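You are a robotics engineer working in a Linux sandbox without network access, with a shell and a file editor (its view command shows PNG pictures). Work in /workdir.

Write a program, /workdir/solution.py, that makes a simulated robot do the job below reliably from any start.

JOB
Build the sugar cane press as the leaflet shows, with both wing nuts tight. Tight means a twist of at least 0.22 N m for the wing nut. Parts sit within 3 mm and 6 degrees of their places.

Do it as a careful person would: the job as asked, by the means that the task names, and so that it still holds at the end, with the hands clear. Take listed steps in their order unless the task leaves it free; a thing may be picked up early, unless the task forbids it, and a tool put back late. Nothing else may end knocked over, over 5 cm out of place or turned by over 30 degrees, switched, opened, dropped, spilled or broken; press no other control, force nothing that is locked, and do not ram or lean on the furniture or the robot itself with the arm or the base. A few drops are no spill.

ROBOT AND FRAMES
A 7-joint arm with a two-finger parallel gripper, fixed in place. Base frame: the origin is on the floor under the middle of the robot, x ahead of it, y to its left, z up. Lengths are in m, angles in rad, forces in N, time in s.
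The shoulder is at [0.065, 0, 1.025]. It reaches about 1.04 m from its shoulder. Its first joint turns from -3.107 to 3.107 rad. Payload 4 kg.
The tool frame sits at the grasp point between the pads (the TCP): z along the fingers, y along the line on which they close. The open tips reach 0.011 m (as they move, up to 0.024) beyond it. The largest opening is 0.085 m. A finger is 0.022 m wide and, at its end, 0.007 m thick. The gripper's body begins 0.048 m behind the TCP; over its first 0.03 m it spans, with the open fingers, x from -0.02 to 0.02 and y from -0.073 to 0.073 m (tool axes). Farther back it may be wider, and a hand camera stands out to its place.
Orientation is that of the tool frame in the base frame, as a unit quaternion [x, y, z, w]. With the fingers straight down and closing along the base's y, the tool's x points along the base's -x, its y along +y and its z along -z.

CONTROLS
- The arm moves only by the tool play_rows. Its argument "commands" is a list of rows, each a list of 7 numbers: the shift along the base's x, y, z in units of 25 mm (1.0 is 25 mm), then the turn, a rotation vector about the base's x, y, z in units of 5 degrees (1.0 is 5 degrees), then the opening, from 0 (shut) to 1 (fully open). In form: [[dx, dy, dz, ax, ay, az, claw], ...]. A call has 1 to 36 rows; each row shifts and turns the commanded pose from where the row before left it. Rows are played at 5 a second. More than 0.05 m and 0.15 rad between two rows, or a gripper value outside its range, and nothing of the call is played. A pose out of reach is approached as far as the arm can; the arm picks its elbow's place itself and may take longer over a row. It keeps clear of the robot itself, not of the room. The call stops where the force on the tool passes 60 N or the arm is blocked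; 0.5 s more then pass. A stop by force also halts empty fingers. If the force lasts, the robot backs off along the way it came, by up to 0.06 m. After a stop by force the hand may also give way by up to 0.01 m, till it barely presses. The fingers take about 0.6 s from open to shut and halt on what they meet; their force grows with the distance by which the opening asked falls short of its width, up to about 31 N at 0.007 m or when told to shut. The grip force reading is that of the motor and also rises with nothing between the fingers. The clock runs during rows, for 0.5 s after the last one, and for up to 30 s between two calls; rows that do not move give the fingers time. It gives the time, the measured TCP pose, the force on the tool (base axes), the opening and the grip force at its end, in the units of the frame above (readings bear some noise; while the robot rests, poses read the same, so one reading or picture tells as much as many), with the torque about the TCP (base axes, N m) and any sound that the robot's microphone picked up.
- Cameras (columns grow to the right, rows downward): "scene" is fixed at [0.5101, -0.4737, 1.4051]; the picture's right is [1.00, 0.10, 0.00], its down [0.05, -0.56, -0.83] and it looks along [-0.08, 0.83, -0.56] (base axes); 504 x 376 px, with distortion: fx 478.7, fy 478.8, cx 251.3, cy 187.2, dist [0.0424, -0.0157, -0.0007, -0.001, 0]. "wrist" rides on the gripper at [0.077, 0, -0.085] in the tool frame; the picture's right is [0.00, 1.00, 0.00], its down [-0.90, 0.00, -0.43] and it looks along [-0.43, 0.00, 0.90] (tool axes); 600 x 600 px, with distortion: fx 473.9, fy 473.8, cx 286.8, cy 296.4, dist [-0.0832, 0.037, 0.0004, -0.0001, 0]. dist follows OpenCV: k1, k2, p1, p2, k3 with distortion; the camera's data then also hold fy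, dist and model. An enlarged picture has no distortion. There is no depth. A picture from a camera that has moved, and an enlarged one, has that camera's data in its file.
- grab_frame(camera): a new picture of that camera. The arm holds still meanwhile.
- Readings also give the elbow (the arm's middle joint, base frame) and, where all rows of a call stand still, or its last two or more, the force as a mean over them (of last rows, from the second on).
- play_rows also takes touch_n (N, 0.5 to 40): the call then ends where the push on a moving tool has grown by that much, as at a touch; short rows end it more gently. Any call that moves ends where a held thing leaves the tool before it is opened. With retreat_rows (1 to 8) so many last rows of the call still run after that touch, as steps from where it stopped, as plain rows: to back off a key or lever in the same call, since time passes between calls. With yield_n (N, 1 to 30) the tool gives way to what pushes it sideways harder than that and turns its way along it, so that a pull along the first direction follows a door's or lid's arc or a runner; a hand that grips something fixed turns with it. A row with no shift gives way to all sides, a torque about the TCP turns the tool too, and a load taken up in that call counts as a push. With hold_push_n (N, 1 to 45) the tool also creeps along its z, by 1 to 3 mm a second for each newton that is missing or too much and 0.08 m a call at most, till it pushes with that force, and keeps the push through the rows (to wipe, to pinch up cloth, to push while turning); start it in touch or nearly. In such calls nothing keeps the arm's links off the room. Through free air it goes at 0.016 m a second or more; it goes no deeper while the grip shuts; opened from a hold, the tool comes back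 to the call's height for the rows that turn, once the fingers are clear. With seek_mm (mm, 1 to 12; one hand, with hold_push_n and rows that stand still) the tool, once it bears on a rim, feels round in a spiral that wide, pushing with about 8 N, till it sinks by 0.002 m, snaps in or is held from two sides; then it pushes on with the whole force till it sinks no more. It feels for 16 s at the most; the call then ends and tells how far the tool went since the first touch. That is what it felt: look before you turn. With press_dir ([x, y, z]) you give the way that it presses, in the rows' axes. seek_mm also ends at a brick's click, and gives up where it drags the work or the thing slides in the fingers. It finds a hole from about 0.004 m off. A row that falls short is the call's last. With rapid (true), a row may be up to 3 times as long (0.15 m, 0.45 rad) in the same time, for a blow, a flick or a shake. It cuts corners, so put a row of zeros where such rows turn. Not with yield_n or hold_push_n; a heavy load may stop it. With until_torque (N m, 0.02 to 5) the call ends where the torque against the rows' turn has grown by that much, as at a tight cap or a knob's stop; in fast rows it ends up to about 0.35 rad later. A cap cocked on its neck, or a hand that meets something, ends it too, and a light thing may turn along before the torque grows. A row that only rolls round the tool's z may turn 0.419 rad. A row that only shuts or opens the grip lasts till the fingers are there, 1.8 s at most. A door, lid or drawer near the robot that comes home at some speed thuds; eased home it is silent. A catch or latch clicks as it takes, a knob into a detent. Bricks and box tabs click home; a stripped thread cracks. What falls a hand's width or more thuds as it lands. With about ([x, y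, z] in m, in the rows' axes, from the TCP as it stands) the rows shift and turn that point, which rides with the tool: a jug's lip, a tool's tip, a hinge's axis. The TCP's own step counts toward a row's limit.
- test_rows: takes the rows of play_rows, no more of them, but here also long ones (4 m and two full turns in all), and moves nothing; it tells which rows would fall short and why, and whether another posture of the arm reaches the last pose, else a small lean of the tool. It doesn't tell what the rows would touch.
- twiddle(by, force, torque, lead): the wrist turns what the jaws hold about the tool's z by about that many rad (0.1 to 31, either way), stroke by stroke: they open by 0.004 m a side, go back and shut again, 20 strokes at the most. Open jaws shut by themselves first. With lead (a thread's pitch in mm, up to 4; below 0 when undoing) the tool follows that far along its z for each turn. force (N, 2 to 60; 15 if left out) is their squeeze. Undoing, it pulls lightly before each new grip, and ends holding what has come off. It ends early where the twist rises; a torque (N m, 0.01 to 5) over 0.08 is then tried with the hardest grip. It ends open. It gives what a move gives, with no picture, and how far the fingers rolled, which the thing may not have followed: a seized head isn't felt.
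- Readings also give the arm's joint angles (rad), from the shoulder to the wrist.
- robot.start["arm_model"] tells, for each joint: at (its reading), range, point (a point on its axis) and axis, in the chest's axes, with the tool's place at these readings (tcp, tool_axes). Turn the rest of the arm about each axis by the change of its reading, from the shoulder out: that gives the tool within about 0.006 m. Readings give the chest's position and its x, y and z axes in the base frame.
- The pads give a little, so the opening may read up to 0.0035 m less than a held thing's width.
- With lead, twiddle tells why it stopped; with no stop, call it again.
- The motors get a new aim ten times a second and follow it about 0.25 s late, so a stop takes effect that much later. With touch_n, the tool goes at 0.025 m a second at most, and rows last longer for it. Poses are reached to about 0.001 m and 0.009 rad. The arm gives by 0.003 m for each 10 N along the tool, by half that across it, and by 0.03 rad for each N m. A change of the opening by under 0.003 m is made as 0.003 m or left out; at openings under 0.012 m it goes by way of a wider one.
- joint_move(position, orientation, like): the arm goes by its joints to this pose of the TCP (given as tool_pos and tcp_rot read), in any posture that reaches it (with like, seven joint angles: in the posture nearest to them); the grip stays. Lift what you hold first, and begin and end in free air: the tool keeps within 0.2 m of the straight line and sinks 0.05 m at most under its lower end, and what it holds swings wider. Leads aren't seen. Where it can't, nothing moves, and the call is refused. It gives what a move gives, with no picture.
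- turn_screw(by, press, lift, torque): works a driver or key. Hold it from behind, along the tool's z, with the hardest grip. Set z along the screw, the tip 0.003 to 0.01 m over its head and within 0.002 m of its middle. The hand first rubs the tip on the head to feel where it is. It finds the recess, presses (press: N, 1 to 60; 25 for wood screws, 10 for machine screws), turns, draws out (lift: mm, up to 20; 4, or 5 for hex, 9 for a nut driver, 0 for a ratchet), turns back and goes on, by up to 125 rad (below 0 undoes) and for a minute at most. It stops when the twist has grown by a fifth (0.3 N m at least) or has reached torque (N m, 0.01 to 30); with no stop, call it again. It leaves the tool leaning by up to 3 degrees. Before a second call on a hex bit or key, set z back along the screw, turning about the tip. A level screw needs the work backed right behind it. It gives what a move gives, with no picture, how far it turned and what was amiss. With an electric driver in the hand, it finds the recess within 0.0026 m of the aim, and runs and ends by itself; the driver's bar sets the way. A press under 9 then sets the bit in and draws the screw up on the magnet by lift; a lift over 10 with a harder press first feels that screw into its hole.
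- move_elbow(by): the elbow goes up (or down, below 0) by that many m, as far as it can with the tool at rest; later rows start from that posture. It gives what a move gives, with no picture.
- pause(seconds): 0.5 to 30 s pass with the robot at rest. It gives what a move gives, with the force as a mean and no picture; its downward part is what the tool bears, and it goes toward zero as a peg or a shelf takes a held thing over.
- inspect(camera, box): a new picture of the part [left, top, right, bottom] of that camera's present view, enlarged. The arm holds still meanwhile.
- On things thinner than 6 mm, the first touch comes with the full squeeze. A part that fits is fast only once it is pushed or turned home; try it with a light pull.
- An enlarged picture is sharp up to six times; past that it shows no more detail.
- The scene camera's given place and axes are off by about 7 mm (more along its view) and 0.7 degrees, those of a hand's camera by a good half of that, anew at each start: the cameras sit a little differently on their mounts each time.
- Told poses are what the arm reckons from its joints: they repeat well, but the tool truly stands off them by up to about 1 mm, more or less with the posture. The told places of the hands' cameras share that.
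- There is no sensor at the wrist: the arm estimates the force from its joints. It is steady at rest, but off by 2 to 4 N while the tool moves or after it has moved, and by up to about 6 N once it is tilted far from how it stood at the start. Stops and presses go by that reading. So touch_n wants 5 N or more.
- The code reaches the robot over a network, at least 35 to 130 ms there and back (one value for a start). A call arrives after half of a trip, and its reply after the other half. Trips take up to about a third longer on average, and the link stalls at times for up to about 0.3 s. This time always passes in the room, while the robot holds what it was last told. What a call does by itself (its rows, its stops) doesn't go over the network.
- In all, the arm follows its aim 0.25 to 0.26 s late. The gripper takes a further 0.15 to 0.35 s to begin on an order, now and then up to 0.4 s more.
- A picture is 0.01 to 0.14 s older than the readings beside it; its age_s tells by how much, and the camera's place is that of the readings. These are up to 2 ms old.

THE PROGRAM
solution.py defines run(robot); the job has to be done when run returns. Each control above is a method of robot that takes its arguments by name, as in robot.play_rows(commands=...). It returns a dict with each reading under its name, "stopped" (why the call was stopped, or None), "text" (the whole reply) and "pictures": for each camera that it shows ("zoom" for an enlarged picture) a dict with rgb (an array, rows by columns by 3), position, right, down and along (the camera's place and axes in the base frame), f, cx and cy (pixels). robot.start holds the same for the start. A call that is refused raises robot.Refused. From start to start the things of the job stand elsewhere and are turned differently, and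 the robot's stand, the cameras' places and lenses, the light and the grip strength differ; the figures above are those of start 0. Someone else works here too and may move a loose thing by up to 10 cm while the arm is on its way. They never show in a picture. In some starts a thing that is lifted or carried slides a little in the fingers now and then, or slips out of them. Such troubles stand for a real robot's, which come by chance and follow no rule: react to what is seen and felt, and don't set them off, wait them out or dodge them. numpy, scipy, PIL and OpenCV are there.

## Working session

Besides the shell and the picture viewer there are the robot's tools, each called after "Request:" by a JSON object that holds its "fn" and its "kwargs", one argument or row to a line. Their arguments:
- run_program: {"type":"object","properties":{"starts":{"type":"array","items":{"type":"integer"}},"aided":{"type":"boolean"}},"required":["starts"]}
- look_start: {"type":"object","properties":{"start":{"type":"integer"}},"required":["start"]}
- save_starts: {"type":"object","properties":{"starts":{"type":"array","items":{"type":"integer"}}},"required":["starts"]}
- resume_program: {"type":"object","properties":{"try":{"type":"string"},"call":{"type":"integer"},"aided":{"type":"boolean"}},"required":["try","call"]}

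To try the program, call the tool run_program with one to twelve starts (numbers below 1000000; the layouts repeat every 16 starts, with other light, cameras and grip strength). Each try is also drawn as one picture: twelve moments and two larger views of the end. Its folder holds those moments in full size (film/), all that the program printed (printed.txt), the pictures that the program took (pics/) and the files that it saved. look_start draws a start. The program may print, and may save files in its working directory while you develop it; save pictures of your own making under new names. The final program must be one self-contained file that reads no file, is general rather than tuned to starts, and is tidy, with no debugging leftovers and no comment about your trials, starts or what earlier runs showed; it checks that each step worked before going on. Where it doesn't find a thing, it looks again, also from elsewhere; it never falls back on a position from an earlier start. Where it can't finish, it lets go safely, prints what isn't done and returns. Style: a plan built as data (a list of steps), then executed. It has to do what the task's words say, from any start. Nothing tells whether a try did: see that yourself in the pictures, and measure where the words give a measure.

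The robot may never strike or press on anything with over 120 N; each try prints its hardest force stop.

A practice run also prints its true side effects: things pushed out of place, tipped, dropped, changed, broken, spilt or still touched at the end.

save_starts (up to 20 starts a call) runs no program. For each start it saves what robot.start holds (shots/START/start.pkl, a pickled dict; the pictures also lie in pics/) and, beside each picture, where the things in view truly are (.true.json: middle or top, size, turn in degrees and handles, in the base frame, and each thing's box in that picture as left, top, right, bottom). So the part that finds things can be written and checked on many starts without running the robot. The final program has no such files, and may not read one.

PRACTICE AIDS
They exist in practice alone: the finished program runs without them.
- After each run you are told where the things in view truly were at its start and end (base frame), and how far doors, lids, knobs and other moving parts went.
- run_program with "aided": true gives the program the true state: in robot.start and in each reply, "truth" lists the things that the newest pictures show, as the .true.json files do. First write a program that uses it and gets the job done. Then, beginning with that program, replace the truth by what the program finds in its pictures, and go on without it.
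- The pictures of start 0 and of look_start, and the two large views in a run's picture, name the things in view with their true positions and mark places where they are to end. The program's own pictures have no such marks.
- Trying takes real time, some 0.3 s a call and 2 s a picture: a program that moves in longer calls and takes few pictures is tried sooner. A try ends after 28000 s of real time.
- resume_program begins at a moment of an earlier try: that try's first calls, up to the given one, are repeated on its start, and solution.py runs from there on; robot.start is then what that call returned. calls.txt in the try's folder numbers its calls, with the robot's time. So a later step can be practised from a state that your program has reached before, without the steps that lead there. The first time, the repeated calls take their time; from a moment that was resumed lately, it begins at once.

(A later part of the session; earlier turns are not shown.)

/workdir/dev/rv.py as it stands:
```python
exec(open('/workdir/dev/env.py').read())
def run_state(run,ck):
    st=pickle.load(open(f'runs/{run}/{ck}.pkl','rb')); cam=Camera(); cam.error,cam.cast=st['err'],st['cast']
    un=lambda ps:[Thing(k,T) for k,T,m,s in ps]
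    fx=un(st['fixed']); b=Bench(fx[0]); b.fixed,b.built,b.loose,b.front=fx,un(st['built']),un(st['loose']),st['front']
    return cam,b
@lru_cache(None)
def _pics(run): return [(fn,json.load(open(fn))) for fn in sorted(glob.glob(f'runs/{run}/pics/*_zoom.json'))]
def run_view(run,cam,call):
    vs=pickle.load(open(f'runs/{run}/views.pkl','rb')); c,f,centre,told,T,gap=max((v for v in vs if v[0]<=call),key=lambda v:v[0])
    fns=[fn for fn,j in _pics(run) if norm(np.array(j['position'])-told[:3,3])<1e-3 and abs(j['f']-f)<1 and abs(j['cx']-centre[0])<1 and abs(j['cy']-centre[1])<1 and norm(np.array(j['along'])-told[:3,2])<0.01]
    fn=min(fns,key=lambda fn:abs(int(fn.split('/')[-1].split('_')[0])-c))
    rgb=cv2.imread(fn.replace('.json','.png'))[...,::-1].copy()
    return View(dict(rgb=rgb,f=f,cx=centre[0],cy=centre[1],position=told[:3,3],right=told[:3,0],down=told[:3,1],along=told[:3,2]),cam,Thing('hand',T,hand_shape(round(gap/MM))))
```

```bash
cd /workdir; ls dev; cat dev/c2.py; echo ------; cat dev/c3.py; echo -----; cat dev/log.py; ls runs | tail -30
```

```text
b1.py
b2.py
board0.py
build.py
c1.py
c2.py
c3.py
cam0.pkl
ckpath
dims.py
dims2.py
drop.py
ed.py
env.py
ev.sh
f1.py
f2.py
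f3.py
f4.py
f5.py
f6.py
f7.py
found16.pkl
found17.pkl
found18.pkl
found19.pkl
found20.pkl
found21.pkl
found22.pkl
found23.pkl
found24.pkl
found25.pkl
found26.pkl
found27.pkl
found28.pkl
found29.pkl
found30.pkl
found31.pkl
hand.py
leaf0.py
lib0.py
lib1.py
log.py
mont.py
n1.py
nutstat.py
nutstat2.py
nutstat3.py
p1.py
p2.py
p3.py
p4.py
p5.py
p6.py
p7.py
prep16.pkl
prep17.pkl
prep18.pkl
prep19.pkl
prep20.pkl
prep21.pkl
prep22.pkl
prep23.pkl
prep24.pkl
prep25.pkl
prep26.pkl
prep27.pkl
prep28.pkl
prep29.pkl
prep30.pkl
prep31.pkl
q1.py
q2.py
q3.py
r1.py
rec.py
recl.py
rv.py
s1.py
s2.py
sel.sh
shapes0.py
solution_before.py
stuck17.pkl
stuck31.pkl
t1.py
t10.py
t2.py
t3.py
t4.py
t5.py
t6.py
t7.py
t8.py
t9.py
tools.py
x1.py
x2.py
x3.py
x4.py
xlib.py
exec(open('/workdir/dev/rv.py').read())
np.set_printoptions(precision=1,suppress=True,linewidth=200)
run=sys.argv[1]; ck=min(int(f.split('ck')[-1][:-4]) for f in glob.glob(f'runs/{run}/ck*.pkl'))
cam,b=run_state(run,f'ck{ck}'); st=pickle.load(open(f'runs/{run}/ck{ck}.pkl','rb')); mount=st['arm']['mount']
vs=[v for v in pickle.load(open(f'runs/{run}/views.pkl','rb')) if v[0]<=ck]
print([(v[0],round(v[1])) for v in vs])
views=[run_view(run,cam,v[0]) for v in vs]
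whole=[v for v in views if v.f==views[0].f]; rb=[v for v in views if v.f!=views[0].f][-5:]
f=sight_fingers(mount,whole[1:5]); print('fingers',f.score,f.T[:3,3]*1000,rotvec(f.T)/DEG*10)
base=b.built[0]; ims=[]
for v in rb:
    t=fit(Thing('base',base.T),[v],(6,3,1.5)); d=inv(base.T)@t.T; print(round(t.score,2),d[:3,3]*1000,rotvec(d)/DEG)
    im=v.rgb.copy(); p,_=v.edges_of(t)
    for u in v.project(apply(t.T,p)): cv2.circle(im,tuple(np.round(u*16).astype(int)),16,(0,255,255),-1,cv2.LINE_AA,4)
    ims.append(cv2.resize(im,(500,500)))
while len(ims)<6: ims.append(ims[0]*0)
cv2.imwrite('/tmp/m.png',np.vstack([np.hstack(ims[:3]),np.hstack(ims[3:])])[...,::-1])
------
exec(open('/workdir/dev/rv.py').read())
import time
from multiprocessing import Pool
np.set_printoptions(precision=1,suppress=True,linewidth=200)
def load(run):
    ck=min(int(f.split('ck')[-1][:-4]) for f in glob.glob(f'runs/{run}/ck*.pkl'))
    cam,b=run_state(run,f'ck{ck}'); mount=pickle.load(open(f'runs/{run}/ck{ck}.pkl','rb'))['arm']['mount']
    vs=[v for v in pickle.load(open(f'runs/{run}/views.pkl','rb')) if v[0]<=ck]
    views=[run_view(run,cam,v[0]) for v in vs]
    whole=[v for v in views if abs(v.f-views[0].f)<0.01]; rb=[v for v in views if abs(v.f-views[0].f)>0.01][-5:]
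    return cam,b,mount,whole[1:5],rb
def one(run):
    cv2.setNumThreads(1)
    try: cam,b,mount,whole,rb=load(run)
    except Exception as e: return f'{run} {e!r}'
    t=time.time(); f=sight_fingers(mount,whole); t=time.time()-t
    views=[copy(v) for v in whole]
    for v in views: v.told,v.hand,v.camera=mount,None,Camera()
    sh=open_fingers(); out=[]
    for s in product((-5,0,5),repeat=3):
        g=fit(Thing('fingers',pose(np.array(s)*MM),sh),views,(6,3,1.5,0.8,0.6),sure=(0.02,)*3+(0.01,)*3); out.append(g)
    best=max(out,key=lambda g:g.score); n=sum(norm(g.middle-best.middle)<0.7*MM for g in out)
    other=max([g.score for g in out if norm(g.middle-best.middle)>1.5*MM],default=0)
    return f'{run} old {f.score:.2f} {f.T[:3,3]*1000} {t:.1f}s | best {best.score:.2f} {best.T[:3,3]*1000} {rotvec(best.T)/DEG*10} n {n} next {other:.2f}'
if __name__=='__main__':
    runs=[d[5:] for d in sorted(glob.glob('runs/07[0147]_*'))]
    with Pool(4) as p:
        for l in p.imap(one,runs): print(l,flush=True)
-----
import pickle as _pk, time as _tm, traceback as _tb
np.set_printoptions(precision=1,suppress=True,linewidth=200)
_S=dict(n=0,calls=0,pics=0,arm=None,t0=_tm.time(),views=[])
def show(T): return f"{T[:3,3]*1000} yaw {yaw_of(T)/DEG:.1f} lean {rotvec(swing(UP,T[:3,2]))[:2]/DEG}"
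import builtins as _bi
def _log(*a):
    with open('log.txt','a') as f: _bi.print(*a,file=f)
def print(*a): _log(*a); _bi.print(*a)
def _say(*a):
    _log(f"[{_S['arm'].state['time_s']:.0f}s c{_S['calls']}]",*a)
def _draw(view,things,others=()):
    im=view.rgb.copy()
    for th in things:
        p,t=view.edges_of(th,[o for o in list(things)+list(others) if o is not th])
        for u in view.project(apply(th.T,p)): cv2.circle(im,tuple(np.round(u*16).astype(int)),14,(0,255,255) if th.kind in('base','plate','bar') else (255,0,255),-1,cv2.LINE_AA,4)
    return im
def _snap(view,things,tag,others=()):
    cv2.imwrite(f"v{_S['calls']:04d}_{tag}.jpg",_draw(view,things,others)[...,::-1],[cv2.IMWRITE_JPEG_QUALITY,80])
def _wrap(owner,name):
    def deco(f):
        old=owner[name] if isinstance(owner,dict) else getattr(owner,name)
        new=lambda *a,**k:f(old,*a,**k)
        if isinstance(owner,dict): owner[name]=new
        else: setattr(owner,name,new)
    return deco
@_wrap(Arm,'__init__')
def _(old,s,robot): old(s,robot); _S['arm']=s
@_wrap(Arm,'ask')
def _(old,s,control,**k):
    _S['calls']+=1; return old(s,control,**k)
@_wrap(Handler,'check_hold')
def _(old,s):
    try: old(s)
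    except Trouble: _say(f'   LOST gap {s.arm.gap*1000:.1f} for {s.width*1000:.1f}'); raise
@_wrap(Scout,'go')
def _(old,s,*a):
    r=old(s,*a); r or _say('   NOT ARRIVED',(s.arm.T-a[0])[:3,3]*1000,s.arm.q); return r
@_wrap(Scout,'refind_base')
def _(old,s,view,*a):
    T=s.base.T; old(s,view,*a); _say('   REFIND base',show(inv(T)@s.base.T)); _snap(view,[s.base],'refind')
@_wrap(Trouble,'__init__')
def _(old,s,*a): old(s,*a); _say('   trouble:',*a)
for _n in('find_press','find_parts','slide','key','tighten','stand_back'):
    @_wrap(Builder,_n)
    def _(old,s,*a):
        try: return old(s,*a)
        except Trouble: raise
        except Exception: print('BUG',_tb.format_exc()[-1500:]); raise
@_wrap(Arm,'call')
def _(old,s,control,**k):
    r=old(s,control,**k); st=s.state
    snd=[l[:160] for l in st['text'].splitlines() if any(w in l.lower() for w in('sound','heard','leant','out of reach','thud'))]
    if (r and not 'touch_n' in k) or snd or control not in('play_rows','joint_move'): _say('   call',control,'stop:',(r or '')[:90],'F',np.array(st['ft_force']),'gap',round(st['finger_gap']*1000,1),f'q3 {s.q[2]:.2f}',snd or '')
    return r
@_wrap(Arm,'look')
def _(old,s,*a):
    _S['pics']+=1; v=_S['view']=old(s,*a); _S['prev']=_S.get('last'); _S['last']=v
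    _S['views'].append((_S['calls'],v.f,v.centre,v.told,s.T,s.gap)); return v
def _rel(s,T): return show(inv(s.bench.board.T)@T)
@_wrap(Scout,'get_bearings')
def _(old,s):
    old(s); c=s.arm.camera; _say('bearings base',show(s.base.T),'cam',c.error[:3,3]*1000,rotvec(c.error)/DEG*10,'front',round(s.bench.front,3),'leaflet',[_rel(s,t.T) for t in s.bench.fixed[2:]])
@_wrap(Scout,'scan')
def _(old,s,*a):
    before=list(s.bench.loose); v=old(s,*a); f=lambda t:f"{t.kind}{np.round(apply(inv(s.bench.board.T),t.middle)*1000).astype(int).tolist()}t{tilt_of(t.T)/DEG:.0f}m{t.merit:.2f}"
    ch=['-'+f(t) for t in before if t not in s.bench.loose]+['+'+f(t) for t in s.bench.loose if t not in before]
    if ch: _say('  scan',' '.join(ch)); _snap(v,s.bench.loose,'scan',s.bench.built)
    return v
@_wrap(Scout,'survey')
def _(old,s,*a): old(s,*a); _say('survey',dict(Counter(t.kind for t in s.bench.loose)))
@_wrap(Scout,'study')
def _(old,s,part):
    m=part.middle; p=old(s,part); _say(f'  study {p.kind} score {p.score:.2f} moved {norm(p.middle-m)*1000:.1f} tilt {tilt_of(p.T)/DEG:.0f}',_rel(s,p.T)); _snap(_S['last'],[p],'study',s.bench.around(p)); return p
@_wrap(globals(),'plan_taking')
def _(old,arm,bench,part,seat):
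    t=_tm.time(); r=old(arm,bench,part,seat)
    if r: g,up=r; _say(f"  plan w{g.width*1000:.1f} play {g.play*1000:.1f} lean {180-tilt_of(part.T@g.T)/DEG:.0f} up {up if up is None else round(between(up,UP)/DEG)} {_tm.time()-t:.1f}s")
    else: _pk.dump(([(t.kind,t.T) for t in bench.fixed],[(t.kind,t.T) for t in bench.built],[(t.kind,t.T) for t in bench.loose if t is not part],(part.kind,part.T),seat,arm.q),open(f"stuck{_S['calls']}.pkl",'wb'))
    return r
@_wrap(globals(),'fit')
def _(old,thing,views,reaches,others=(),sure=FREE,slips=()):
    T0,m=thing.T,thing.middle; r=old(thing,views,reaches,others,sure,slips); who=sys._getframe(2).f_code.co_name
    if who=='sight_load': _S['opts'].append(thing)
    if who in('reach_round','track_base','sight_built') or who=='watch_base' and thing.score<0.42:
        _say(f"   {who} {thing.kind} {thing.score:.2f} shift {(thing.middle-m)*1000} turn {rotvec(thing.T@inv(T0))/DEG}"); _snap(views[-1],[thing],who,others)
    return r
import sys
@_wrap(Handler,'sight_load')
def _(old,s):
    T0,m=s.held.T,s.held.middle; _S['opts']=[]
    try: return old(s)
    finally:
        if s.held: lk=[likeness(_S['last'],t) for t in _S['opts']]; _say(f"   load {lk[0]:.2f}/{max(lk[1:]):.2f} gap {s.arm.gap*1000:.1f} shift {(s.held.middle-m)*1000} turn {rotvec(s.held.T@inv(T0))/DEG}"); _snap(_S['last'],[s.load],'load')
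@_wrap(Handler,'move')
def _(old,s,*poses,**k):
    r=old(s,*poses,**k)
    if 'touch_n' in k: _say(f"   guarded{k['touch_n']} {'TOUCH' if r else 'free'} left {(s.arm.T[:3,3]-poses[-1][:3,3])*1000} F {np.array(s.arm.state['ft_force'])}")
    elif norm(s.arm.T[:3,3]-poses[-1][:3,3])>0.002 and not r: _say('   SHORT',(s.arm.T[:3,3]-poses[-1][:3,3])*1000,s.arm.q)
    return r
@_wrap(Handler,'put_down')
def _(old,s,*up):
    p=old(s,*up); _say('  put',_rel(s,p.T)); return p
def _save(s,name):
    pack=lambda ts:[(t.kind,t.T,getattr(t,'merit',1),t.score) for t in ts]; a=s.arm; b=s.bench
    _pk.dump(dict(arm={k:v for k,v in a.__dict__.items() if k not in('robot','state','camera')},err=a.camera.error,cast=a.camera.cast,fixed=pack(b.fixed),built=pack(b.built),loose=pack(b.loose),front=b.front,awkward=b.awkward,held=s.held and pack([s.held]),width=s.width,calls=_S['calls'],step=_S.get('step')),open(name+'.pkl','wb'))
def _load(robot,f):
    st=_pk.load(open(f,'rb')); a=Arm.__new__(Arm); a.offset=pose(); a.told_mounts=[]; a.__dict__.update(st['arm']); a.robot=robot; a.state=robot.start; a.camera=Camera(); a.camera.error=st['err']; a.camera.cast=st['cast']; _S['arm']=a; _S['calls']=st['calls']; _S['step']=st['step']+2*('awkward' not in st)
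    def un(ps):
        out=[]
        for k,T,m,sc in ps: t=Thing(k,T); t.merit,t.score=m,sc; out.append(t)
        return out
    s=Builder(a,PLAN[_S['step']:]); sc=s.scout; fx=un(st['fixed']); b=sc.bench=Bench(fx[0]); b.fixed,b.built,b.loose,b.front=fx,un(st['built']),un(st['loose']),st['front']
    b.awkward=st.get('awkward',[]); s.held=st['held'] and un(st['held'])[0]; s.width=st['width']; return s
@_wrap(Builder,'carry_out')
def _(old,s,step):
    _say('==',step.name); _S['step']=PLAN.index(step); s.bench and _save(s,f"ck{_S['calls']}"); return old(s,step)
@_wrap(Builder,'recover')
def _(old,s,*a):
    _say('!! recover'); s.bench and _save(s,f"rc{_S['calls']}")
    try: return old(s,*a)
    except Trouble: raise
    except Exception: print('BUG',_tb.format_exc()[-1500:]); raise
@_wrap(globals(),'filling')
def _(old,view,thing,others,*a):
    r=old(view,thing,others,*a)
    if sys._getframe(2).f_code.co_name=='seen_in_place': _say(f"   placed {thing.kind} {thing.score:.2f} fill {r[0]:.2f} shown {r[1]:.2f}"); _snap(view,[thing],'placed',others)
    return r
@_wrap(Builder,'seen_in_place')
def _(old,s,step,turn):
    r=old(s,step,turn); _say('   in place:',r and show(inv(s.seat(step))@r.T)); r or _snap(_S['last'],[],'notplaced'); return r
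@_wrap(Builder,'sight_nut')
def _(old,s,nut):
    T=nut.T
    try: old(s,nut)
    finally: _say('   nut',show(inv(T)@nut.T),f"height {(nut.T[2,3]-s.scout.base.T[2,3])*1000-111.5:.1f} YAW {wrap(yaw_of(inv(s.scout.base.T)@nut.T),np.pi)/DEG:.0f}"); _snap(_S['last'],[nut],'nut')
@_wrap(Arm,'roll')
def _(old,s,angle,step,**k):
    g=s.gap; r=old(s,angle,step,**k); st=s.state
    if step<0.39: _say(f"   roll {angle:.2f} gap {g*1000:.1f}>{s.gap*1000:.1f} F {np.array(st['ft_force'])} M {np.round(st['ft_torque'],2).tolist()} q7 {s.q[6]:.2f} q3 {s.q[2]:.2f} gf {st['grip_force']}")
    return r
@_wrap(Arm,'seek')
def _(old,s):
    p=s.T[:3,3]; old(s); _say('   SEEK',(s.T[:3,3]-p)*1000)
def _resume(path,recover=False,steps=99):
    def run(robot):
        try:
            b=_load(robot,path); b.todo=b.todo[:steps]
            if recover and b.recover(b.todo[0]): b.todo.pop(0)
            b.work(); print('LEFT',[s.name for s in b.todo])
        except Exception: print(_tb.format_exc()[-1500:])
    return run
@_wrap(globals(),'run')
def _(old,robot):
    try: old(robot)
    except Exception: print(_tb.format_exc()[-1500:])
    finally:
        _pk.dump(_S['views'],open('views.pkl','wb')); _say('END pics',_S['pics'],f"real {_tm.time()-_S['t0']:.0f}s")
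@_wrap(globals(),'plan_dragging')
def _(old,arm,bench,part):
    r=old(arm,bench,part); _say('  DRAG plan',r and (round(r[0].width*1000),r[1]@bench.board.T[:3,:3]*1000)); return r
@_wrap(Handler,'make_room')
def _(old,s,part):
    r=old(s,part); _say('  MAKE ROOM',r); return r
071_start82
071_start83
071_start84
071_start88
071_start89
071_start92
072_start89
073_start89
074_start54
074_start55
074_start65
074_start66
074_start69
074_start72
074_start73
074_start79
075_start84
076_start84
077_start85
077_start86
077_start87
077_start90
077_start91
077_start93
077_start94
077_start95
077_start96
077_start97
077_start98
077_start99
```

```bash
cd /workdir; cat src/60_scout.py
```

```text
# ---------------------------------------------------------------- finding things
USUAL_TABLE_HEIGHT = 0.75


def sample(image, pixels):
    """The picture's values at these pixels, zero outside it."""
    flat = np.clip(pixels, -9, 9999).astype(np.float32).reshape(-1, pixels.shape[-2], 2)
    return cv2.remap(image.astype(np.float32), flat, None, cv2.INTER_LINEAR).reshape(pixels.shape[:-1])


def straightened(picture):
    K = np.array([[picture["f"], 0, picture["cx"]], [0, picture["f"], picture["cy"]], [0, 0, 1]])
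    return View(dict(picture, rgb=cv2.undistort(picture["rgb"], K, np.array(picture["dist"]))), Camera())


def find_board(views, height=USUAL_TABLE_HEIGHT):
    """The rectangle of the board's size, within reach, that holds the most green; None if it is not the board."""
    cell, best = 0.0065, (0.0, None)
    size = np.round((SHAPES["board"].high - SHAPES["board"].low)[:2] / cell).astype(int)
    line = np.arange(-1.1, 1.1, cell)
    grid = np.stack([*np.meshgrid(line, line), np.full((len(line), len(line)), height)], -1)
    green = np.max([sample(np.isin(v.colours, (GREEN, GREENISH)), v.project(grid)) for v in views], 0)
    for yaw in np.arange(0, 180, 1.0) * DEG:
        share = cv2.blur(sample(green, ((grid @ rz(yaw).T)[..., :2] - line[0]) / cell), tuple(size.tolist()))
        share *= norm(grid[..., :2], axis=-1) < 0.72
        at = np.unravel_index(share.argmax(), share.shape)
        if share[at] > best[0]:
            best = share[at], pose(rz(yaw) @ grid[at], rz(yaw + np.pi * (grid[at][1] < 0)))
    board = fit(Thing("board", best[1]), views, (12, 8, 5), sure=RESTING) if best[0] > 0.4 else None
    return board if board and board.score > REAL else None


def find_leaflet(board, views):
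    """The bright sheet that leans behind the board; None if there is none."""
    sheet = SHAPES["leaflet"].solids[0]
    rim = along_loop(sheet.loops[0], 0.035)[0]
    inward = 0.013 * unit(sheet.loops[0].mean(0) - rim)
    rings = [apply(sheet.frame, np.c_[rim + side * inward, np.zeros(len(rim))]) for side in (1, -1)]
    places = np.stack(np.meshgrid(np.arange(-0.6, 0.6, 0.014), np.arange(0.15, 0.45, 0.012), -BOARD_THICKNESS), -1)
    places, bright, best = places.reshape(-1, 1, 3), [chroma(v.rgb)[2] for v in views], (0.12, None)
    for yaw in np.arange(-30, 31, 4) * DEG:
        marks = 0
        for view, image in zip(views, bright):
            inner, outer = (view.project(apply(board.T, places + ring @ rz(yaw).T)) for ring in rings)
            step = np.clip(sample(image, inner) - sample(image, outer), -0.2, 0.5)
            marks = marks + (step * view.shows(outer) * sample(view.colours == GREY, inner)).mean(1)
        if marks.max() > best[0]:
            best = marks.max(), board.T @ pose(places[marks.argmax(), 0], rz(yaw))
    return None if best[1] is None else fit(Thing("leaflet", best[1]), views, (16, 10), sure=RESTING)


def find_table_edge(board, views):
    """How far in front of the board's middle the table ends."""
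    reach = np.arange(0.185, 0.45, 0.002)
    grid = apply(board.T, np.stack(np.meshgrid(np.linspace(-0.4, 0.4, 40), -reach, -BOARD_THICKNESS), -1)[:, :, 0])
    wood = np.sum([sample(v.colours == WOOD, v.project(grid)).sum(1) for v in views], 0)
    return reach[np.argmax(np.r_[wood[:-1] < 0.5 * wood[:5].max(), True])]


# For each kind: its colours, the main one first, and how it may lie, as (tilts, count of yaws, spins) in degrees.
COLOURS = {"base": (RED, GREY), "plate": (RED,), "bar": (RED, WOOD), "bush": (BRASS,), "gear": (GREY,),
           "roller": (GREY, GREENISH), "nut": (GREY, GREENISH)}
STEADY_TILTS = {"bush": (0, 68, 90, 180), "roller": (0, 90), "gear": (0, 90, 180), "nut": (0, 90, 125), "bar": (0, 90)}
STANCES = {
    "base": [((0,), 60, (0,))],
    "plate": [((0,), 60, (0,)), ((20, 40, 65), 40, (0, 90, 180))],
    "bar": [((0, 93), 60, (0,)), ((45, 135, 180), 40, (0,))],
    "bush": [((0, 180), 1, (0,)), ((25, 45, 68, 90, 115, 150), 18, (0,))],
    "roller": [((0,), 1, (0, 30, 60)), ((15, 30, 45, 60, 75, 90, 105), 40, (0,))],
    "gear": [((0,), 1, (0, 6, 11, 17)), ((15, 28, 45, 65, 90), 15, (0, 7.5, 15))],
    "nut": [((0, 180), 1, range(0, 180, 12)), ((25, 50, 72, 90, 110, 130), 24, (0, 22, -22, 55, -55, 90))],
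}


@lru_cache(None)
def stances(kind):
    """The rotations in which such a thing is looked for, and the height of its middle in each."""
    shape = SHAPES[kind]
    turns = np.array([rz(2 * np.pi * k / yaws) @ rx(tilt * DEG) @ rz(spin * DEG) for tilts, yaws, spins in STANCES[kind]
                      for tilt in tilts for k in range(yaws) for spin in spins])
    return turns, ((shape.middle - shape.points) @ turns[:, 2].T).max(0)


@lru_cache(None)
def sketch(kind, side):
    """Some edges that such a thing shows to that side, measured from its middle."""
    shape = SHAPES[kind]
    eye = shape.middle + 0.4 * unit(np.array(side, float))
    p, t = shape.lines(eye)
    shown = np.flatnonzero(~shape.hides(p, eye) & (np.abs((t * unit(p - eye)).sum(1)) < 0.9))
    shown = shown[np.linspace(0, len(shown) - 1, 110).astype(int)]
    return p[shown] - shape.middle, t[shown]


def guesses(view, kind, pixel, ground, count):
    """The poses near that pixel in which the picture's edges look most like such a thing."""
    shape, window, bins = SHAPES[kind], 13, 8
    gx, gy, shrink = view.slopes(shape.radius / 20 / view.pixel_size(view.on_plane(pixel, ground + 0.02)))
    angles = np.arange(bins) * np.pi / bins
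    maps = np.array([edge_strength(gx, gy, np.cos(a), np.sin(a))[0] for a in angles])
    tinted = cv2.warpAffine(np.isin(view.colours, COLOURS[kind]).astype(np.float32), np.eye(2, 3) / shrink, gx.shape[1::-1])
    maps = (maps - 0.5 * maps.mean(0) + 0.3) * cv2.dilate(cv2.blur(tinted, (2, 2)), np.ones((3, 3)))
    pad, side = 4 * window, 2 * window + 1
    tiles = np.lib.stride_tricks.sliding_window_view(np.pad(maps, [(0, 0), (pad, pad), (pad, pad)]), (side, side), (1, 2))
    found = []
    for R, height in zip(*stances(kind)):
        middle = view.on_plane(pixel, ground + height)
        p, t = sketch(kind, tuple(np.round(5 * unit(view.eye - middle) @ R).astype(int)))
        at, normal = view.normals(middle + p @ R.T, t @ R.T)
        x, y = np.clip(np.round(at / shrink).astype(int) + pad - window, 0, np.array(tiles.shape[2:0:-1]) - 1).T
        marks = tiles[np.round(np.arctan2(normal[:, 1], normal[:, 0]) * bins / np.pi).astype(int) % bins, y, x].mean(0)
        shift = (np.array(np.unravel_index(marks.argmax(), marks.shape))[::-1] - window) * shrink
        found.append((marks.max(), pose(view.on_plane(pixel + shift, ground + height) - R @ shape.middle, R)))
    found.sort(key=lambda guess: -guess[0])
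    chosen = []
    for _, T in found[:12 * count]:
        if len(chosen) < count and all(norm(rotvec(T @ inv(other))) > 20 * DEG for other in chosen):
            chosen.append(T)
    return chosen


def filling(view, thing, others, fussy=True):
    """How well its colour fills the thing's outline and stays out of a band round it, and the share of it in sight."""
    at = view.project(thing.points)
    cell = thing.shape.radius / 24 / view.pixel_size(thing.middle)
    grid = np.stack(np.meshgrid(*[np.arange(a - 4 * cell, b + 4 * cell, cell)[:150] for a, b in zip(at.min(0), at.max(0))]), -1)
    pixels, low = grid.reshape(-1, 2), thing.middle[2] - thing.shape.radius
    own = view.covered(pixels, [thing], low).reshape(grid.shape[:2]).astype(np.uint8)
    band = cv2.dilate(own, np.ones((7, 7))) > cv2.dilate(own, np.ones((3, 3)))
    own, band, shown = own.ravel() > 0, band.ravel(), view.shows(pixels)
    blockers = [t for t in [view.hand, *others] if t is not None]
    alike = [t for t in others if COLOURS[thing.kind][0] in COLOURS.get(t.kind, ())]
    seen = own & shown & ~view.covered(pixels, blockers, thing.middle[2])
    band &= shown & ~view.covered(pixels, blockers[:1] + alike, low)
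    if not seen.any():
        return 0.0, 0.0
    colour = view.colours[tuple(np.clip(pixels.astype(int)[:, ::-1], 0, np.array(view.colours.shape) - 1).T)]
    spilt = (colour[band] == COLOURS[thing.kind][0]).sum() / max(band.sum(), 1)
    fill = min(np.isin(colour[seen], COLOURS[thing.kind]).mean(), 4 * (colour[seen] == COLOURS[thing.kind][0]).mean())
    return fill - 0.6 * fussy * spilt, seen.sum() / own.sum()


def likeness(view, thing, others=()):
    """From 0 to 1: how well the picture bears out a fitted thing, by its edges and its colour."""
    fill, shown = filling(view, thing, others)
    return thing.score * max(fill, 0.01) * min(1, shown / 0.6)


def search(views, kind, pixel, ground, others, also=()):
    """The best pose for such a thing near that pixel of the first view; its merit is 0.3 or more if it is real."""
    r = SHAPES[kind].radius / MM

    def fitted(T, reaches):
        sure = FREE if len(views) > 1 else SINGLE_VIEW if r < 80 else LEVEL if tilt_of(T) < DEG else FREE
        return fit(Thing(kind, T), views, reaches, others, sure)

    found = [fitted(T, (r / 5, r / 10)) for T in [*also, *guesses(views[0], kind, pixel, ground, 7)]]
    found = [fitted(thing.T, (min(r / 10, 4), min(r / 16, 2))) for thing in sorted(found, key=lambda thing: -thing.score)[:3]]
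    for thing in found:
        steady = min(abs(tilt_of(thing.T) / DEG - tilt) for tilt in STEADY_TILTS.get(kind, (0,))) < 7
        edge_on = kind == "gear" and abs(unit(views[0].eye - thing.middle) @ thing.T[:3, 2]) < 0.12
        thing.merit = likeness(views[0], thing, others) * (0 if edge_on else 1 if steady else 0.8)
    return max(found, key=lambda thing: thing.merit)


def aimed(arm, point, direction, distance, heading):
    """The tool's pose from which the hand camera sees the point along about that direction."""
    level, eye = rz(heading) @ DOWN, point - distance * direction
    for _ in range(5):
        R = swing(level @ arm.mount[:3, 2], unit(point - eye)) @ level
        T = arm.within_reach(pose(eye - R @ arm.mount[:3, 3], R))
        eye = (T @ arm.mount)[:3, 3]
    return T


def vantage(arm, bench, point, direction, distance):
    """The handiest pose for looking at the point along that direction, or None."""
    direction, options = unit(np.array(direction, float)), []
    for heading in np.arange(0, 360, 20) * DEG:
        T = aimed(arm, point, direction, distance, heading)
        if arm.reaches(T):
            q, astray = arm.joints(T), norm((T @ arm.mount)[:3, 3] - point + distance * direction)
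            options.append((20 * astray + 0.25 * abs(q[6] - arm.q[6]) + 0.1 * q[6] ** 2 + (q[5] - 1.1) ** 2
                            + tilt_of(T @ pose(R=DOWN)) ** 2, T))
    options.sort(key=lambda option: option[0])
    return next((T for _, T in options if bench.hand_room(T, OPEN) > 0.02), None)


def sharpen(thing, views, others):
    """Fits the thing closely in each of the turns in which it looks nearly the same, and keeps the best."""
    r, best = thing.shape.radius / MM, []
    reaches = (10, 5, 2.5, 1.2) if r > 80 else (min(r / 10, 3), 1.2)
    for turn in np.array(LOOKALIKES.get(thing.kind, (0,))) * DEG:
        change = turned(pose(), rx(turn), UP * 25 * MM) if thing.kind == "bar" else pose(R=rz(turn))
        best.append(fit(Thing(thing.kind, thing.T @ change), views, reaches, others))
    best = max(best, key=lambda option: option.score)
    flip = pose(UP * 2 * thing.shape.middle[2], ry(np.pi)) if thing.kind in ("gear", "plate") and best.T[2, 2] < 0 else pose()
    thing.T, thing.score = best.T @ flip, best.score


REAL, SHARP, CERTAIN = 0.22, 0.32, 0.4
LOOKALIKES = {"gear": (0, 22.5, 45, 67.5), "plate": (0, 180), "roller": (0, 30, 60), "bar": range(0, 360, 15)}
BASE_FEET = 0.0052
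# Where to look for parts: a point on the board and the slant of the line of sight, both in the board's axes.
STATIONS = [((-0.36, 0.03), (0, 0.2)), ((0, 0.03), (0, 0.2)), ((0.36, 0.03), (0, 0.2)), ((0.3, 0.03), (0.5, 0.1)),
            ((0.03, 0.03), (-0.5, 0.15)), ((-0.3, 0.03), (-0.4, 0.1))]
FURTHER_STATIONS = [((x, y), (slant * side, 0.25)) for y, slant in ((-0.16, 0.55), (0.14, 0.3)) for side in (1, -1)
                    for x in (-0.48 * side, -0.22 * side, 0.05 * side, 0.32 * side)]


class Scout:
    """Keeps the bench up to date from the hand camera's pictures."""

    def __init__(self, arm):
        self.arm, self.bench, self.phantoms, self.twist = arm, None, [], 0.0

    @property
    def base(self):
        return self.bench.built[0]

    def go(self, T, load=np.zeros((0, 3))):
        """Takes the hand to a pose, by a new way wherever it falls behind; tells whether it got there.

        With the hand empty, the elbow is righted on the way whenever it has drifted aside.
        """
        arm = self.arm
        for _ in range(5):
            way = route(arm, self.bench, T, load)
            for leg in (way[i:i + 12] for i in range(0, len(way), 12)):
                if arm.follow(*leg):
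                    raise Trouble("the hand was stopped on its way")
                behind, by_mast = not arm.is_at(leg[-1]), max(arm.q[0], arm.joints(T)[0]) > MAST[0][1]
                drifted = abs(arm.q[2]) > 0.35 or arm.q[2] > 0.15 and by_mast
                if (drifted or behind) and not len(load) and self.bench.hand_room(arm.T, OPEN, 0.07) > 0.06:
                    arm.jump(arm.T)
                if behind:
                    break
            else:
                return True
        return False

    def visit(self, stations):
        """Goes to each of the stations that can be reached."""
        for at, slant in stations:
            board = self.bench.board.T
            T = vantage(self.arm, self.bench, apply(board, [*at, 0]), board[:3, :3] @ rz(self.twist) @ [*slant, -1], 0.47)
            if T is not None:
                far = abs(wrap(self.arm.joints(T)[0] - self.arm.q[0])) > 0.7 and self.arm.T[2, 3] > self.bench.top + 0.34
                if not (far and self.arm.jump(T)):
                    self.go(T)
                yield

    def find_bench(self):
        """Finds the board and the leaflet roughly, with the scene camera or else with the hand's."""
        arm = self.arm
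        T = turned(arm.T, rz(min(MAST[0][0] - arm.joints(arm.T)[0], 0)), arm.shoulder)
        arm.jump(shifted(T, UP * (USUAL_TABLE_HEIGHT + 0.37 - T[2, 3])))
        views = [straightened(arm.robot.start["pictures"]["scene"])]
        board = find_board(views)
        for azimuth in np.array([60, 20, -20, -60]) * DEG if board is None else ():
            if arm.jump(tool_pose(arm.shoulder + rz(azimuth) @ [0.45, 0, 0.2], azimuth + np.pi / 2)):
                views.append(arm.look())
                board = find_board(views[1:])
        if board is None:
            raise Trouble("the board is not in sight")
        self.bench = Bench(board)
        self.bench.fixed += filter(None, [find_leaflet(board, views)])
        return views[0]

    def circle_base(self):
        """Pictures of the base from five sides."""
        arm, middle = self.arm, self.base.middle
        azimuth = np.arctan2(*(middle - arm.shoulder)[1::-1])
        for heading, pitch, side in ((50, -20, 1), (110, 10, -1), (180, 35, 1), (250, 10, 1), (310, -20, -1)):
            R = rz(azimuth + heading * DEG) @ ry(pitch * DEG) @ DOWN
            T = arm.within_reach(pose(middle + R @ ([0, side * 0.06, 0] - apply(arm.mount, [0, 0, 0.32])), R))
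            if self.bench.hand_room(T, OPEN) > 0.01:
                self.go(T)
                yield arm.look(middle, 0.15)

    def get_bearings(self):
        """Finds the base, learns from it how the hand camera sits, and then places the board and the leaflet well."""
        scene, views, arm = self.find_bench(), [], self.arm
        for _ in self.visit(STATIONS + FURTHER_STATIONS):
            if not views:
                arm.camera.balance(arm.look())
            views.append(self.scan((RED,)))
            if self.bench.built and len(views) > 2:
                break
        else:
            raise Trouble("the base is not in sight")
        base = self.base
        round_base = list(self.circle_base())
        arm.mount = mean_pose(arm.told_mounts)
        calibrate(arm.camera, arm.mount, sight_fingers(arm.mount, views[:4]), base, round_base)
        board = find_board(views, base.T[2, 3] - BASE_FEET) or self.bench.board
        leaflet = find_leaflet(board, views + [scene])
        self.bench = Bench(board)
        self.bench.fixed += filter(None, [leaflet])
        self.bench.built, self.bench.front = [base], find_table_edge(board, views)

    def carry_press(self, T):
        change = T @ inv(self.base.T)
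        for thing in self.bench.built:
            thing.T = change @ thing.T

    def track_base(self, view, held=()):
        """Moves the press to where the picture shows it, if that is close by; tells whether it is."""
        seen = fit(Thing("base", self.base.T), [view], (4, 2, 0.8), [*held, *self.bench.around(self.base)], RESTING)
        if seen.score > 0.4:
            self.carry_press(seen.T)
        return seen.score > 0.4

    def refind_base(self, view, held=()):
        """Looks for the press farther from where it stood."""
        was = self.base.T
        found = search([view], "base", view.project(self.base.middle), was[2, 3], list(held))
        self.carry_press(pose([*found.T[:2, 3], was[2, 3]], rz(yaw_of(was) + wrap(yaw_of(found.T) - yaw_of(was), np.pi))))
        if not self.track_base(view, held):
            self.carry_press(was)

    def watch_base(self, view):
        """Checks that the press still stands where it did, if the picture has it well in sight."""
        base, others = self.base, self.bench.around(self.base)
        if view.shows(view.project(base.points)).mean() > 0.6 and filling(view, base, [])[1] > 0.5:
            seen = fit(Thing("base", base.T), [view], (4, 2), others, RESTING)
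            if seen.score < 0.3 or norm(seen.middle - base.middle) > 3 * MM:
                self.refind_base(view)

    def look_down_at(self, point):
        T = vantage(self.arm, self.bench, point, [*(0.2 * unit((point - self.arm.shoulder)[:2])), -1], 0.36)
        if T is not None:
            self.go(T)
            self.scan()

    def survey(self, wanted):
        """Looks over the table, from more places if not all the wanted kinds turn up, and next time from other sides."""
        for n, _ in enumerate(self.visit(STATIONS + FURTHER_STATIONS)):
            self.scan()
            if n > 1:
                for doubtful in [t for t in self.bench.loose if t.merit < CERTAIN]:
                    with suppress(Trouble):
                        self.study(doubtful)
                if not Counter(wanted) - Counter(t.kind for t in self.bench.loose if t.merit >= CERTAIN):
                    self.twist = 0.0
                    return
        self.twist += 100 * DEG

    def close_in(self, thing):
        """Brings the camera to where it has a clear, near view of the thing."""
        arm, options, others = self.arm, [], self.bench.around(thing)
        distance, points = 0.22 + 0.8 * thing.shape.radius, thing.points[::7]
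        for azimuth in np.arange(0, 360, 45) * DEG:
            T = vantage(arm, self.bench, thing.middle, rz(azimuth) @ [0.45, 0, -1], distance)
            if T is not None:
                eye = (T @ arm.mount)[:3, 3]
                hidden = np.any([np.zeros(len(points))] + [t.hides(points, eye) for t in others], 0).mean()
                astray, q7 = abs(norm(eye - thing.middle) - distance), arm.joints(T)[6]
                options.append((5 * hidden + 10 * astray + 0.1 * abs(q7 - arm.q[6]) + tilt_of(T @ pose(R=DOWN)), azimuth, T))
        if not options:
            raise Trouble(f"there is no way to look at the {thing.kind}")
        self.go(min(options)[2])

    def look_closely(self, thing):
        """Enlarged pictures of the thing from either side of where the hand is."""
        arm, start, views = self.arm, self.arm.T, []
        for side in (-1, 1):
            shifts = (arm.within_reach(shifted(start, start[:3, 1] * side * d)) for d in (0.075, 0.05, 0.025))
            self.go(next((T for T in shifts if self.bench.hand_room(T, OPEN) > 0.015), start))
            views.append(arm.look(thing.middle, 1.3 * thing.shape.radius + 0.008))
        return views

    def study(self, part):
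        """Finds out exactly how a loose part lies; returns it, or what has been found in its place."""
        bench, middle, kind = self.bench, part.middle, part.kind
        self.close_in(part)
        self.scan()
        part = min((t for t in bench.loose if t.kind == kind), key=lambda t: norm(t.middle - middle), default=None)
        if part is None or norm(part.middle - middle) > max(0.03, part.shape.radius / 2):
            raise Trouble(f"the {kind} is not where it was seen")
        views, others = self.look_closely(part), bench.around(part)
        found = search(views, kind, views[0].project(part.middle), part.points[:, 2].min(), others, [part.T])
        sharpen(found, views, others)
        vouched = found.merit > 0.8 * REAL or part.merit >= CERTAIN
        if found.score < SHARP * (1 if vouched else 1.45):
            bench.loose.remove(part)
            self.phantoms.append(middle)
            raise Trouble(f"what looked like a {kind} is none")
        part.T, part.score, part.merit = found.T, found.score, max(found.merit, CERTAIN)
        self.settle(part, part.middle + UP, 2.5 * MM)
        return part

    def ground_at(self, view, pixel):
        """The height of whatever fixed or built thing lies behind this pixel."""
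        ray = view.on_plane(pixel, self.bench.top + np.arange(40, -1, -1)[:, None] * 0.004)
        hit = np.min([t.distance(ray) for t in [self.bench.board] + self.bench.built], 0) < 2 * MM
        return ray[hit.argmax(), 2] if hit.any() else self.bench.top - BOARD_THICKNESS

    def settle(self, thing, eye, most):
        """Slides a thing along the line from the eye till it rests on the board or table, if it is that near to it."""
        points = thing.points
        on_board = self.bench.board.distance(points * [1, 1, 0] + UP * self.bench.board.middle[2]) < -0.5 * MM
        above = (points[:, 2] - self.bench.top + BOARD_THICKNESS * ~on_board).min()
        if -BOARD_THICKNESS - 2 * MM < above < most and thing.shape.radius < 0.08:
            ray = thing.middle - eye
            thing.T = shifted(thing.T, -ray * above / ray[2])

    def unexplained(self, view, colour):
        """Where on the table the picture, at half its size, has that colour and no known thing to account for it."""
        colours, bench = view.colours[::2, ::2], self.bench
        pixels = 2 * np.stack(np.meshgrid(*map(np.arange, colours.shape[::-1])), -1)
        table = bench.top - BOARD_THICKNESS
        x, y, _ = np.moveaxis(apply(inv(bench.board.T), view.on_plane(pixels, table)), -1, 0)
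        mask = (colours == colour) & (np.abs(x) < 0.75) & (y < 0.5) & (y > (4 if colour == GREY else -40) * MM - bench.front)
        if colour == GREY:
            top = cv2.morphologyEx(np.isin(colours, (GREEN, WOOD)).astype(np.uint8), cv2.MORPH_OPEN, np.ones((5, 5)))
            if top.any():
                cv2.fillConvexPoly(top, cv2.convexHull(cv2.findNonZero(top)), 1)
            mask &= cv2.erode(top, np.ones((3, 3))) > 0
        left = mask.astype(np.uint8)
        for things, margin in (([t for t in bench.things if colour in COLOURS.get(t.kind, ())], 3),
                               ([view.hand] + [t for t in bench.fixed if t.kind == "leaflet"], 11)):
            known = np.zeros(mask.shape, np.uint8)
            known[mask] = view.covered(pixels[mask], things, table - MM)
            left[cv2.dilate(known, np.ones((margin, margin))) > 0] = 0
        return left

    def identify(self, view, pixel, kinds):
        """The thing of one of these kinds that lies at this pixel, or None."""
        ground, found = self.ground_at(view, pixel), []
        for kind in kinds:
            radius = SHAPES[kind].radius
            at = view.on_plane(pixel, ground + min(radius / 2, 0.03))
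            close = view if radius > 0.08 else self.arm.look(at, 1.7 * radius)
            others = [t for t in self.bench.things if t is not self.bench.board and norm(t.middle - at) < t.shape.radius + 0.1]
            thing = search([close], kind, close.project(at), ground, others)
            self.settle(thing, close.eye, BOARD_THICKNESS + 2 * MM)
            twins = [t for t in others if t.kind in COLOURS
                     and (t.distance(thing.points).min() < -4 * MM or norm(t.middle - thing.middle) < 0.015)]
            doubted = any(norm(thing.middle - place) < 0.02 for place in self.phantoms)
            if thing.merit > (CERTAIN if doubted else REAL) and not twins:
                found.append(thing)
                if thing.merit > 2 * REAL:
                    break
        return max(found, key=lambda thing: thing.merit, default=None)

    def kinds_for(self, colour, area):
        """What a patch of that colour and area (mm^2) could be, the likeliest first."""
        if colour == RED:
            known = {t.kind for t in self.bench.things}
            kinds = ("base", "plate") if area > 12000 else ("plate", "bar", "base") if area > 5000 else ("bar", "plate")
            return [kind for kind in kinds if kind not in known and area > 1200]
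        if colour == BRASS:
            return ["bush"] if area > 120 else []
        return ["gear", "roller"] if area > 1100 else ["nut", "gear", "roller"] if area > 500 else ["nut"] * int(area > 60)

    def still_there(self, thing):
        view, others = self.arm.look(thing.middle, 1.7 * thing.shape.radius), self.bench.around(thing)
        seen = fit(Thing(thing.kind, thing.T), [view], (4, 2), others, STEADY)
        plain = seen.score * filling(view, seen, others)[0] > 0.7 * REAL or thing.merit >= CERTAIN and seen.score > 0.25
        return plain and norm(seen.middle - thing.middle) < 5 * MM

    def scan(self, colours=(RED, BRASS, GREY)):
        """Forgets loose things that are no longer where they were, and adds those that are new in sight."""
        view, bench = self.arm.look(), self.bench
        if bench.built and len(colours) > 1:
            self.watch_base(view)
        for thing in list(bench.loose):
            if view.shows(view.project(thing.middle)):
                fill, shown = filling(view, thing, bench.around(thing), thing.merit < CERTAIN)
                if shown > (0.7 if thing.merit >= CERTAIN else 0.5) and fill < 0.6 and not self.still_there(thing):
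                    bench.loose.remove(thing)
        for colour in colours:
            tried, mask = np.zeros(view.colours[::2, ::2].shape, np.uint8), self.unexplained(view, colour)
            for _ in range(25):
                blobs = cv2.morphologyEx(mask * (1 - tried), cv2.MORPH_OPEN, np.ones((2, 2)))
                blobs = cv2.morphologyEx(blobs, cv2.MORPH_CLOSE, np.ones((3, 3)))
                count, labels, stats, middles = cv2.connectedComponentsWithStats(blobs)
                if count == 1:
                    break
                k = 1 + stats[1:, 4].argmax()
                cell = 2 * view.pixel_size(view.on_plane(2 * middles[k], bench.top)) / MM
                spots = np.argwhere(labels == k)[:, ::-1]
                span = {RED: 150, BRASS: 18, GREY: 35}[colour] / cell
                for _ in range(6):
                    centre = spots[norm(spots - middles[k], axis=1).argmin()]
                    middles[k] = spots[norm(spots - centre, axis=1) < span].mean(0)
                kinds = self.kinds_for(colour, stats[k, 4] * cell ** 2)
                thing = self.identify(view, 2 * middles[k], kinds)
                if thing:
                    (bench.built if thing.kind == "base" else bench.loose).append(thing)
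                    mask = self.unexplained(view, colour)
                else:
                    tried[tuple(spots[norm(spots - middles[k], axis=1) < 1.3 * span].T[::-1])] = 1
        return view
```

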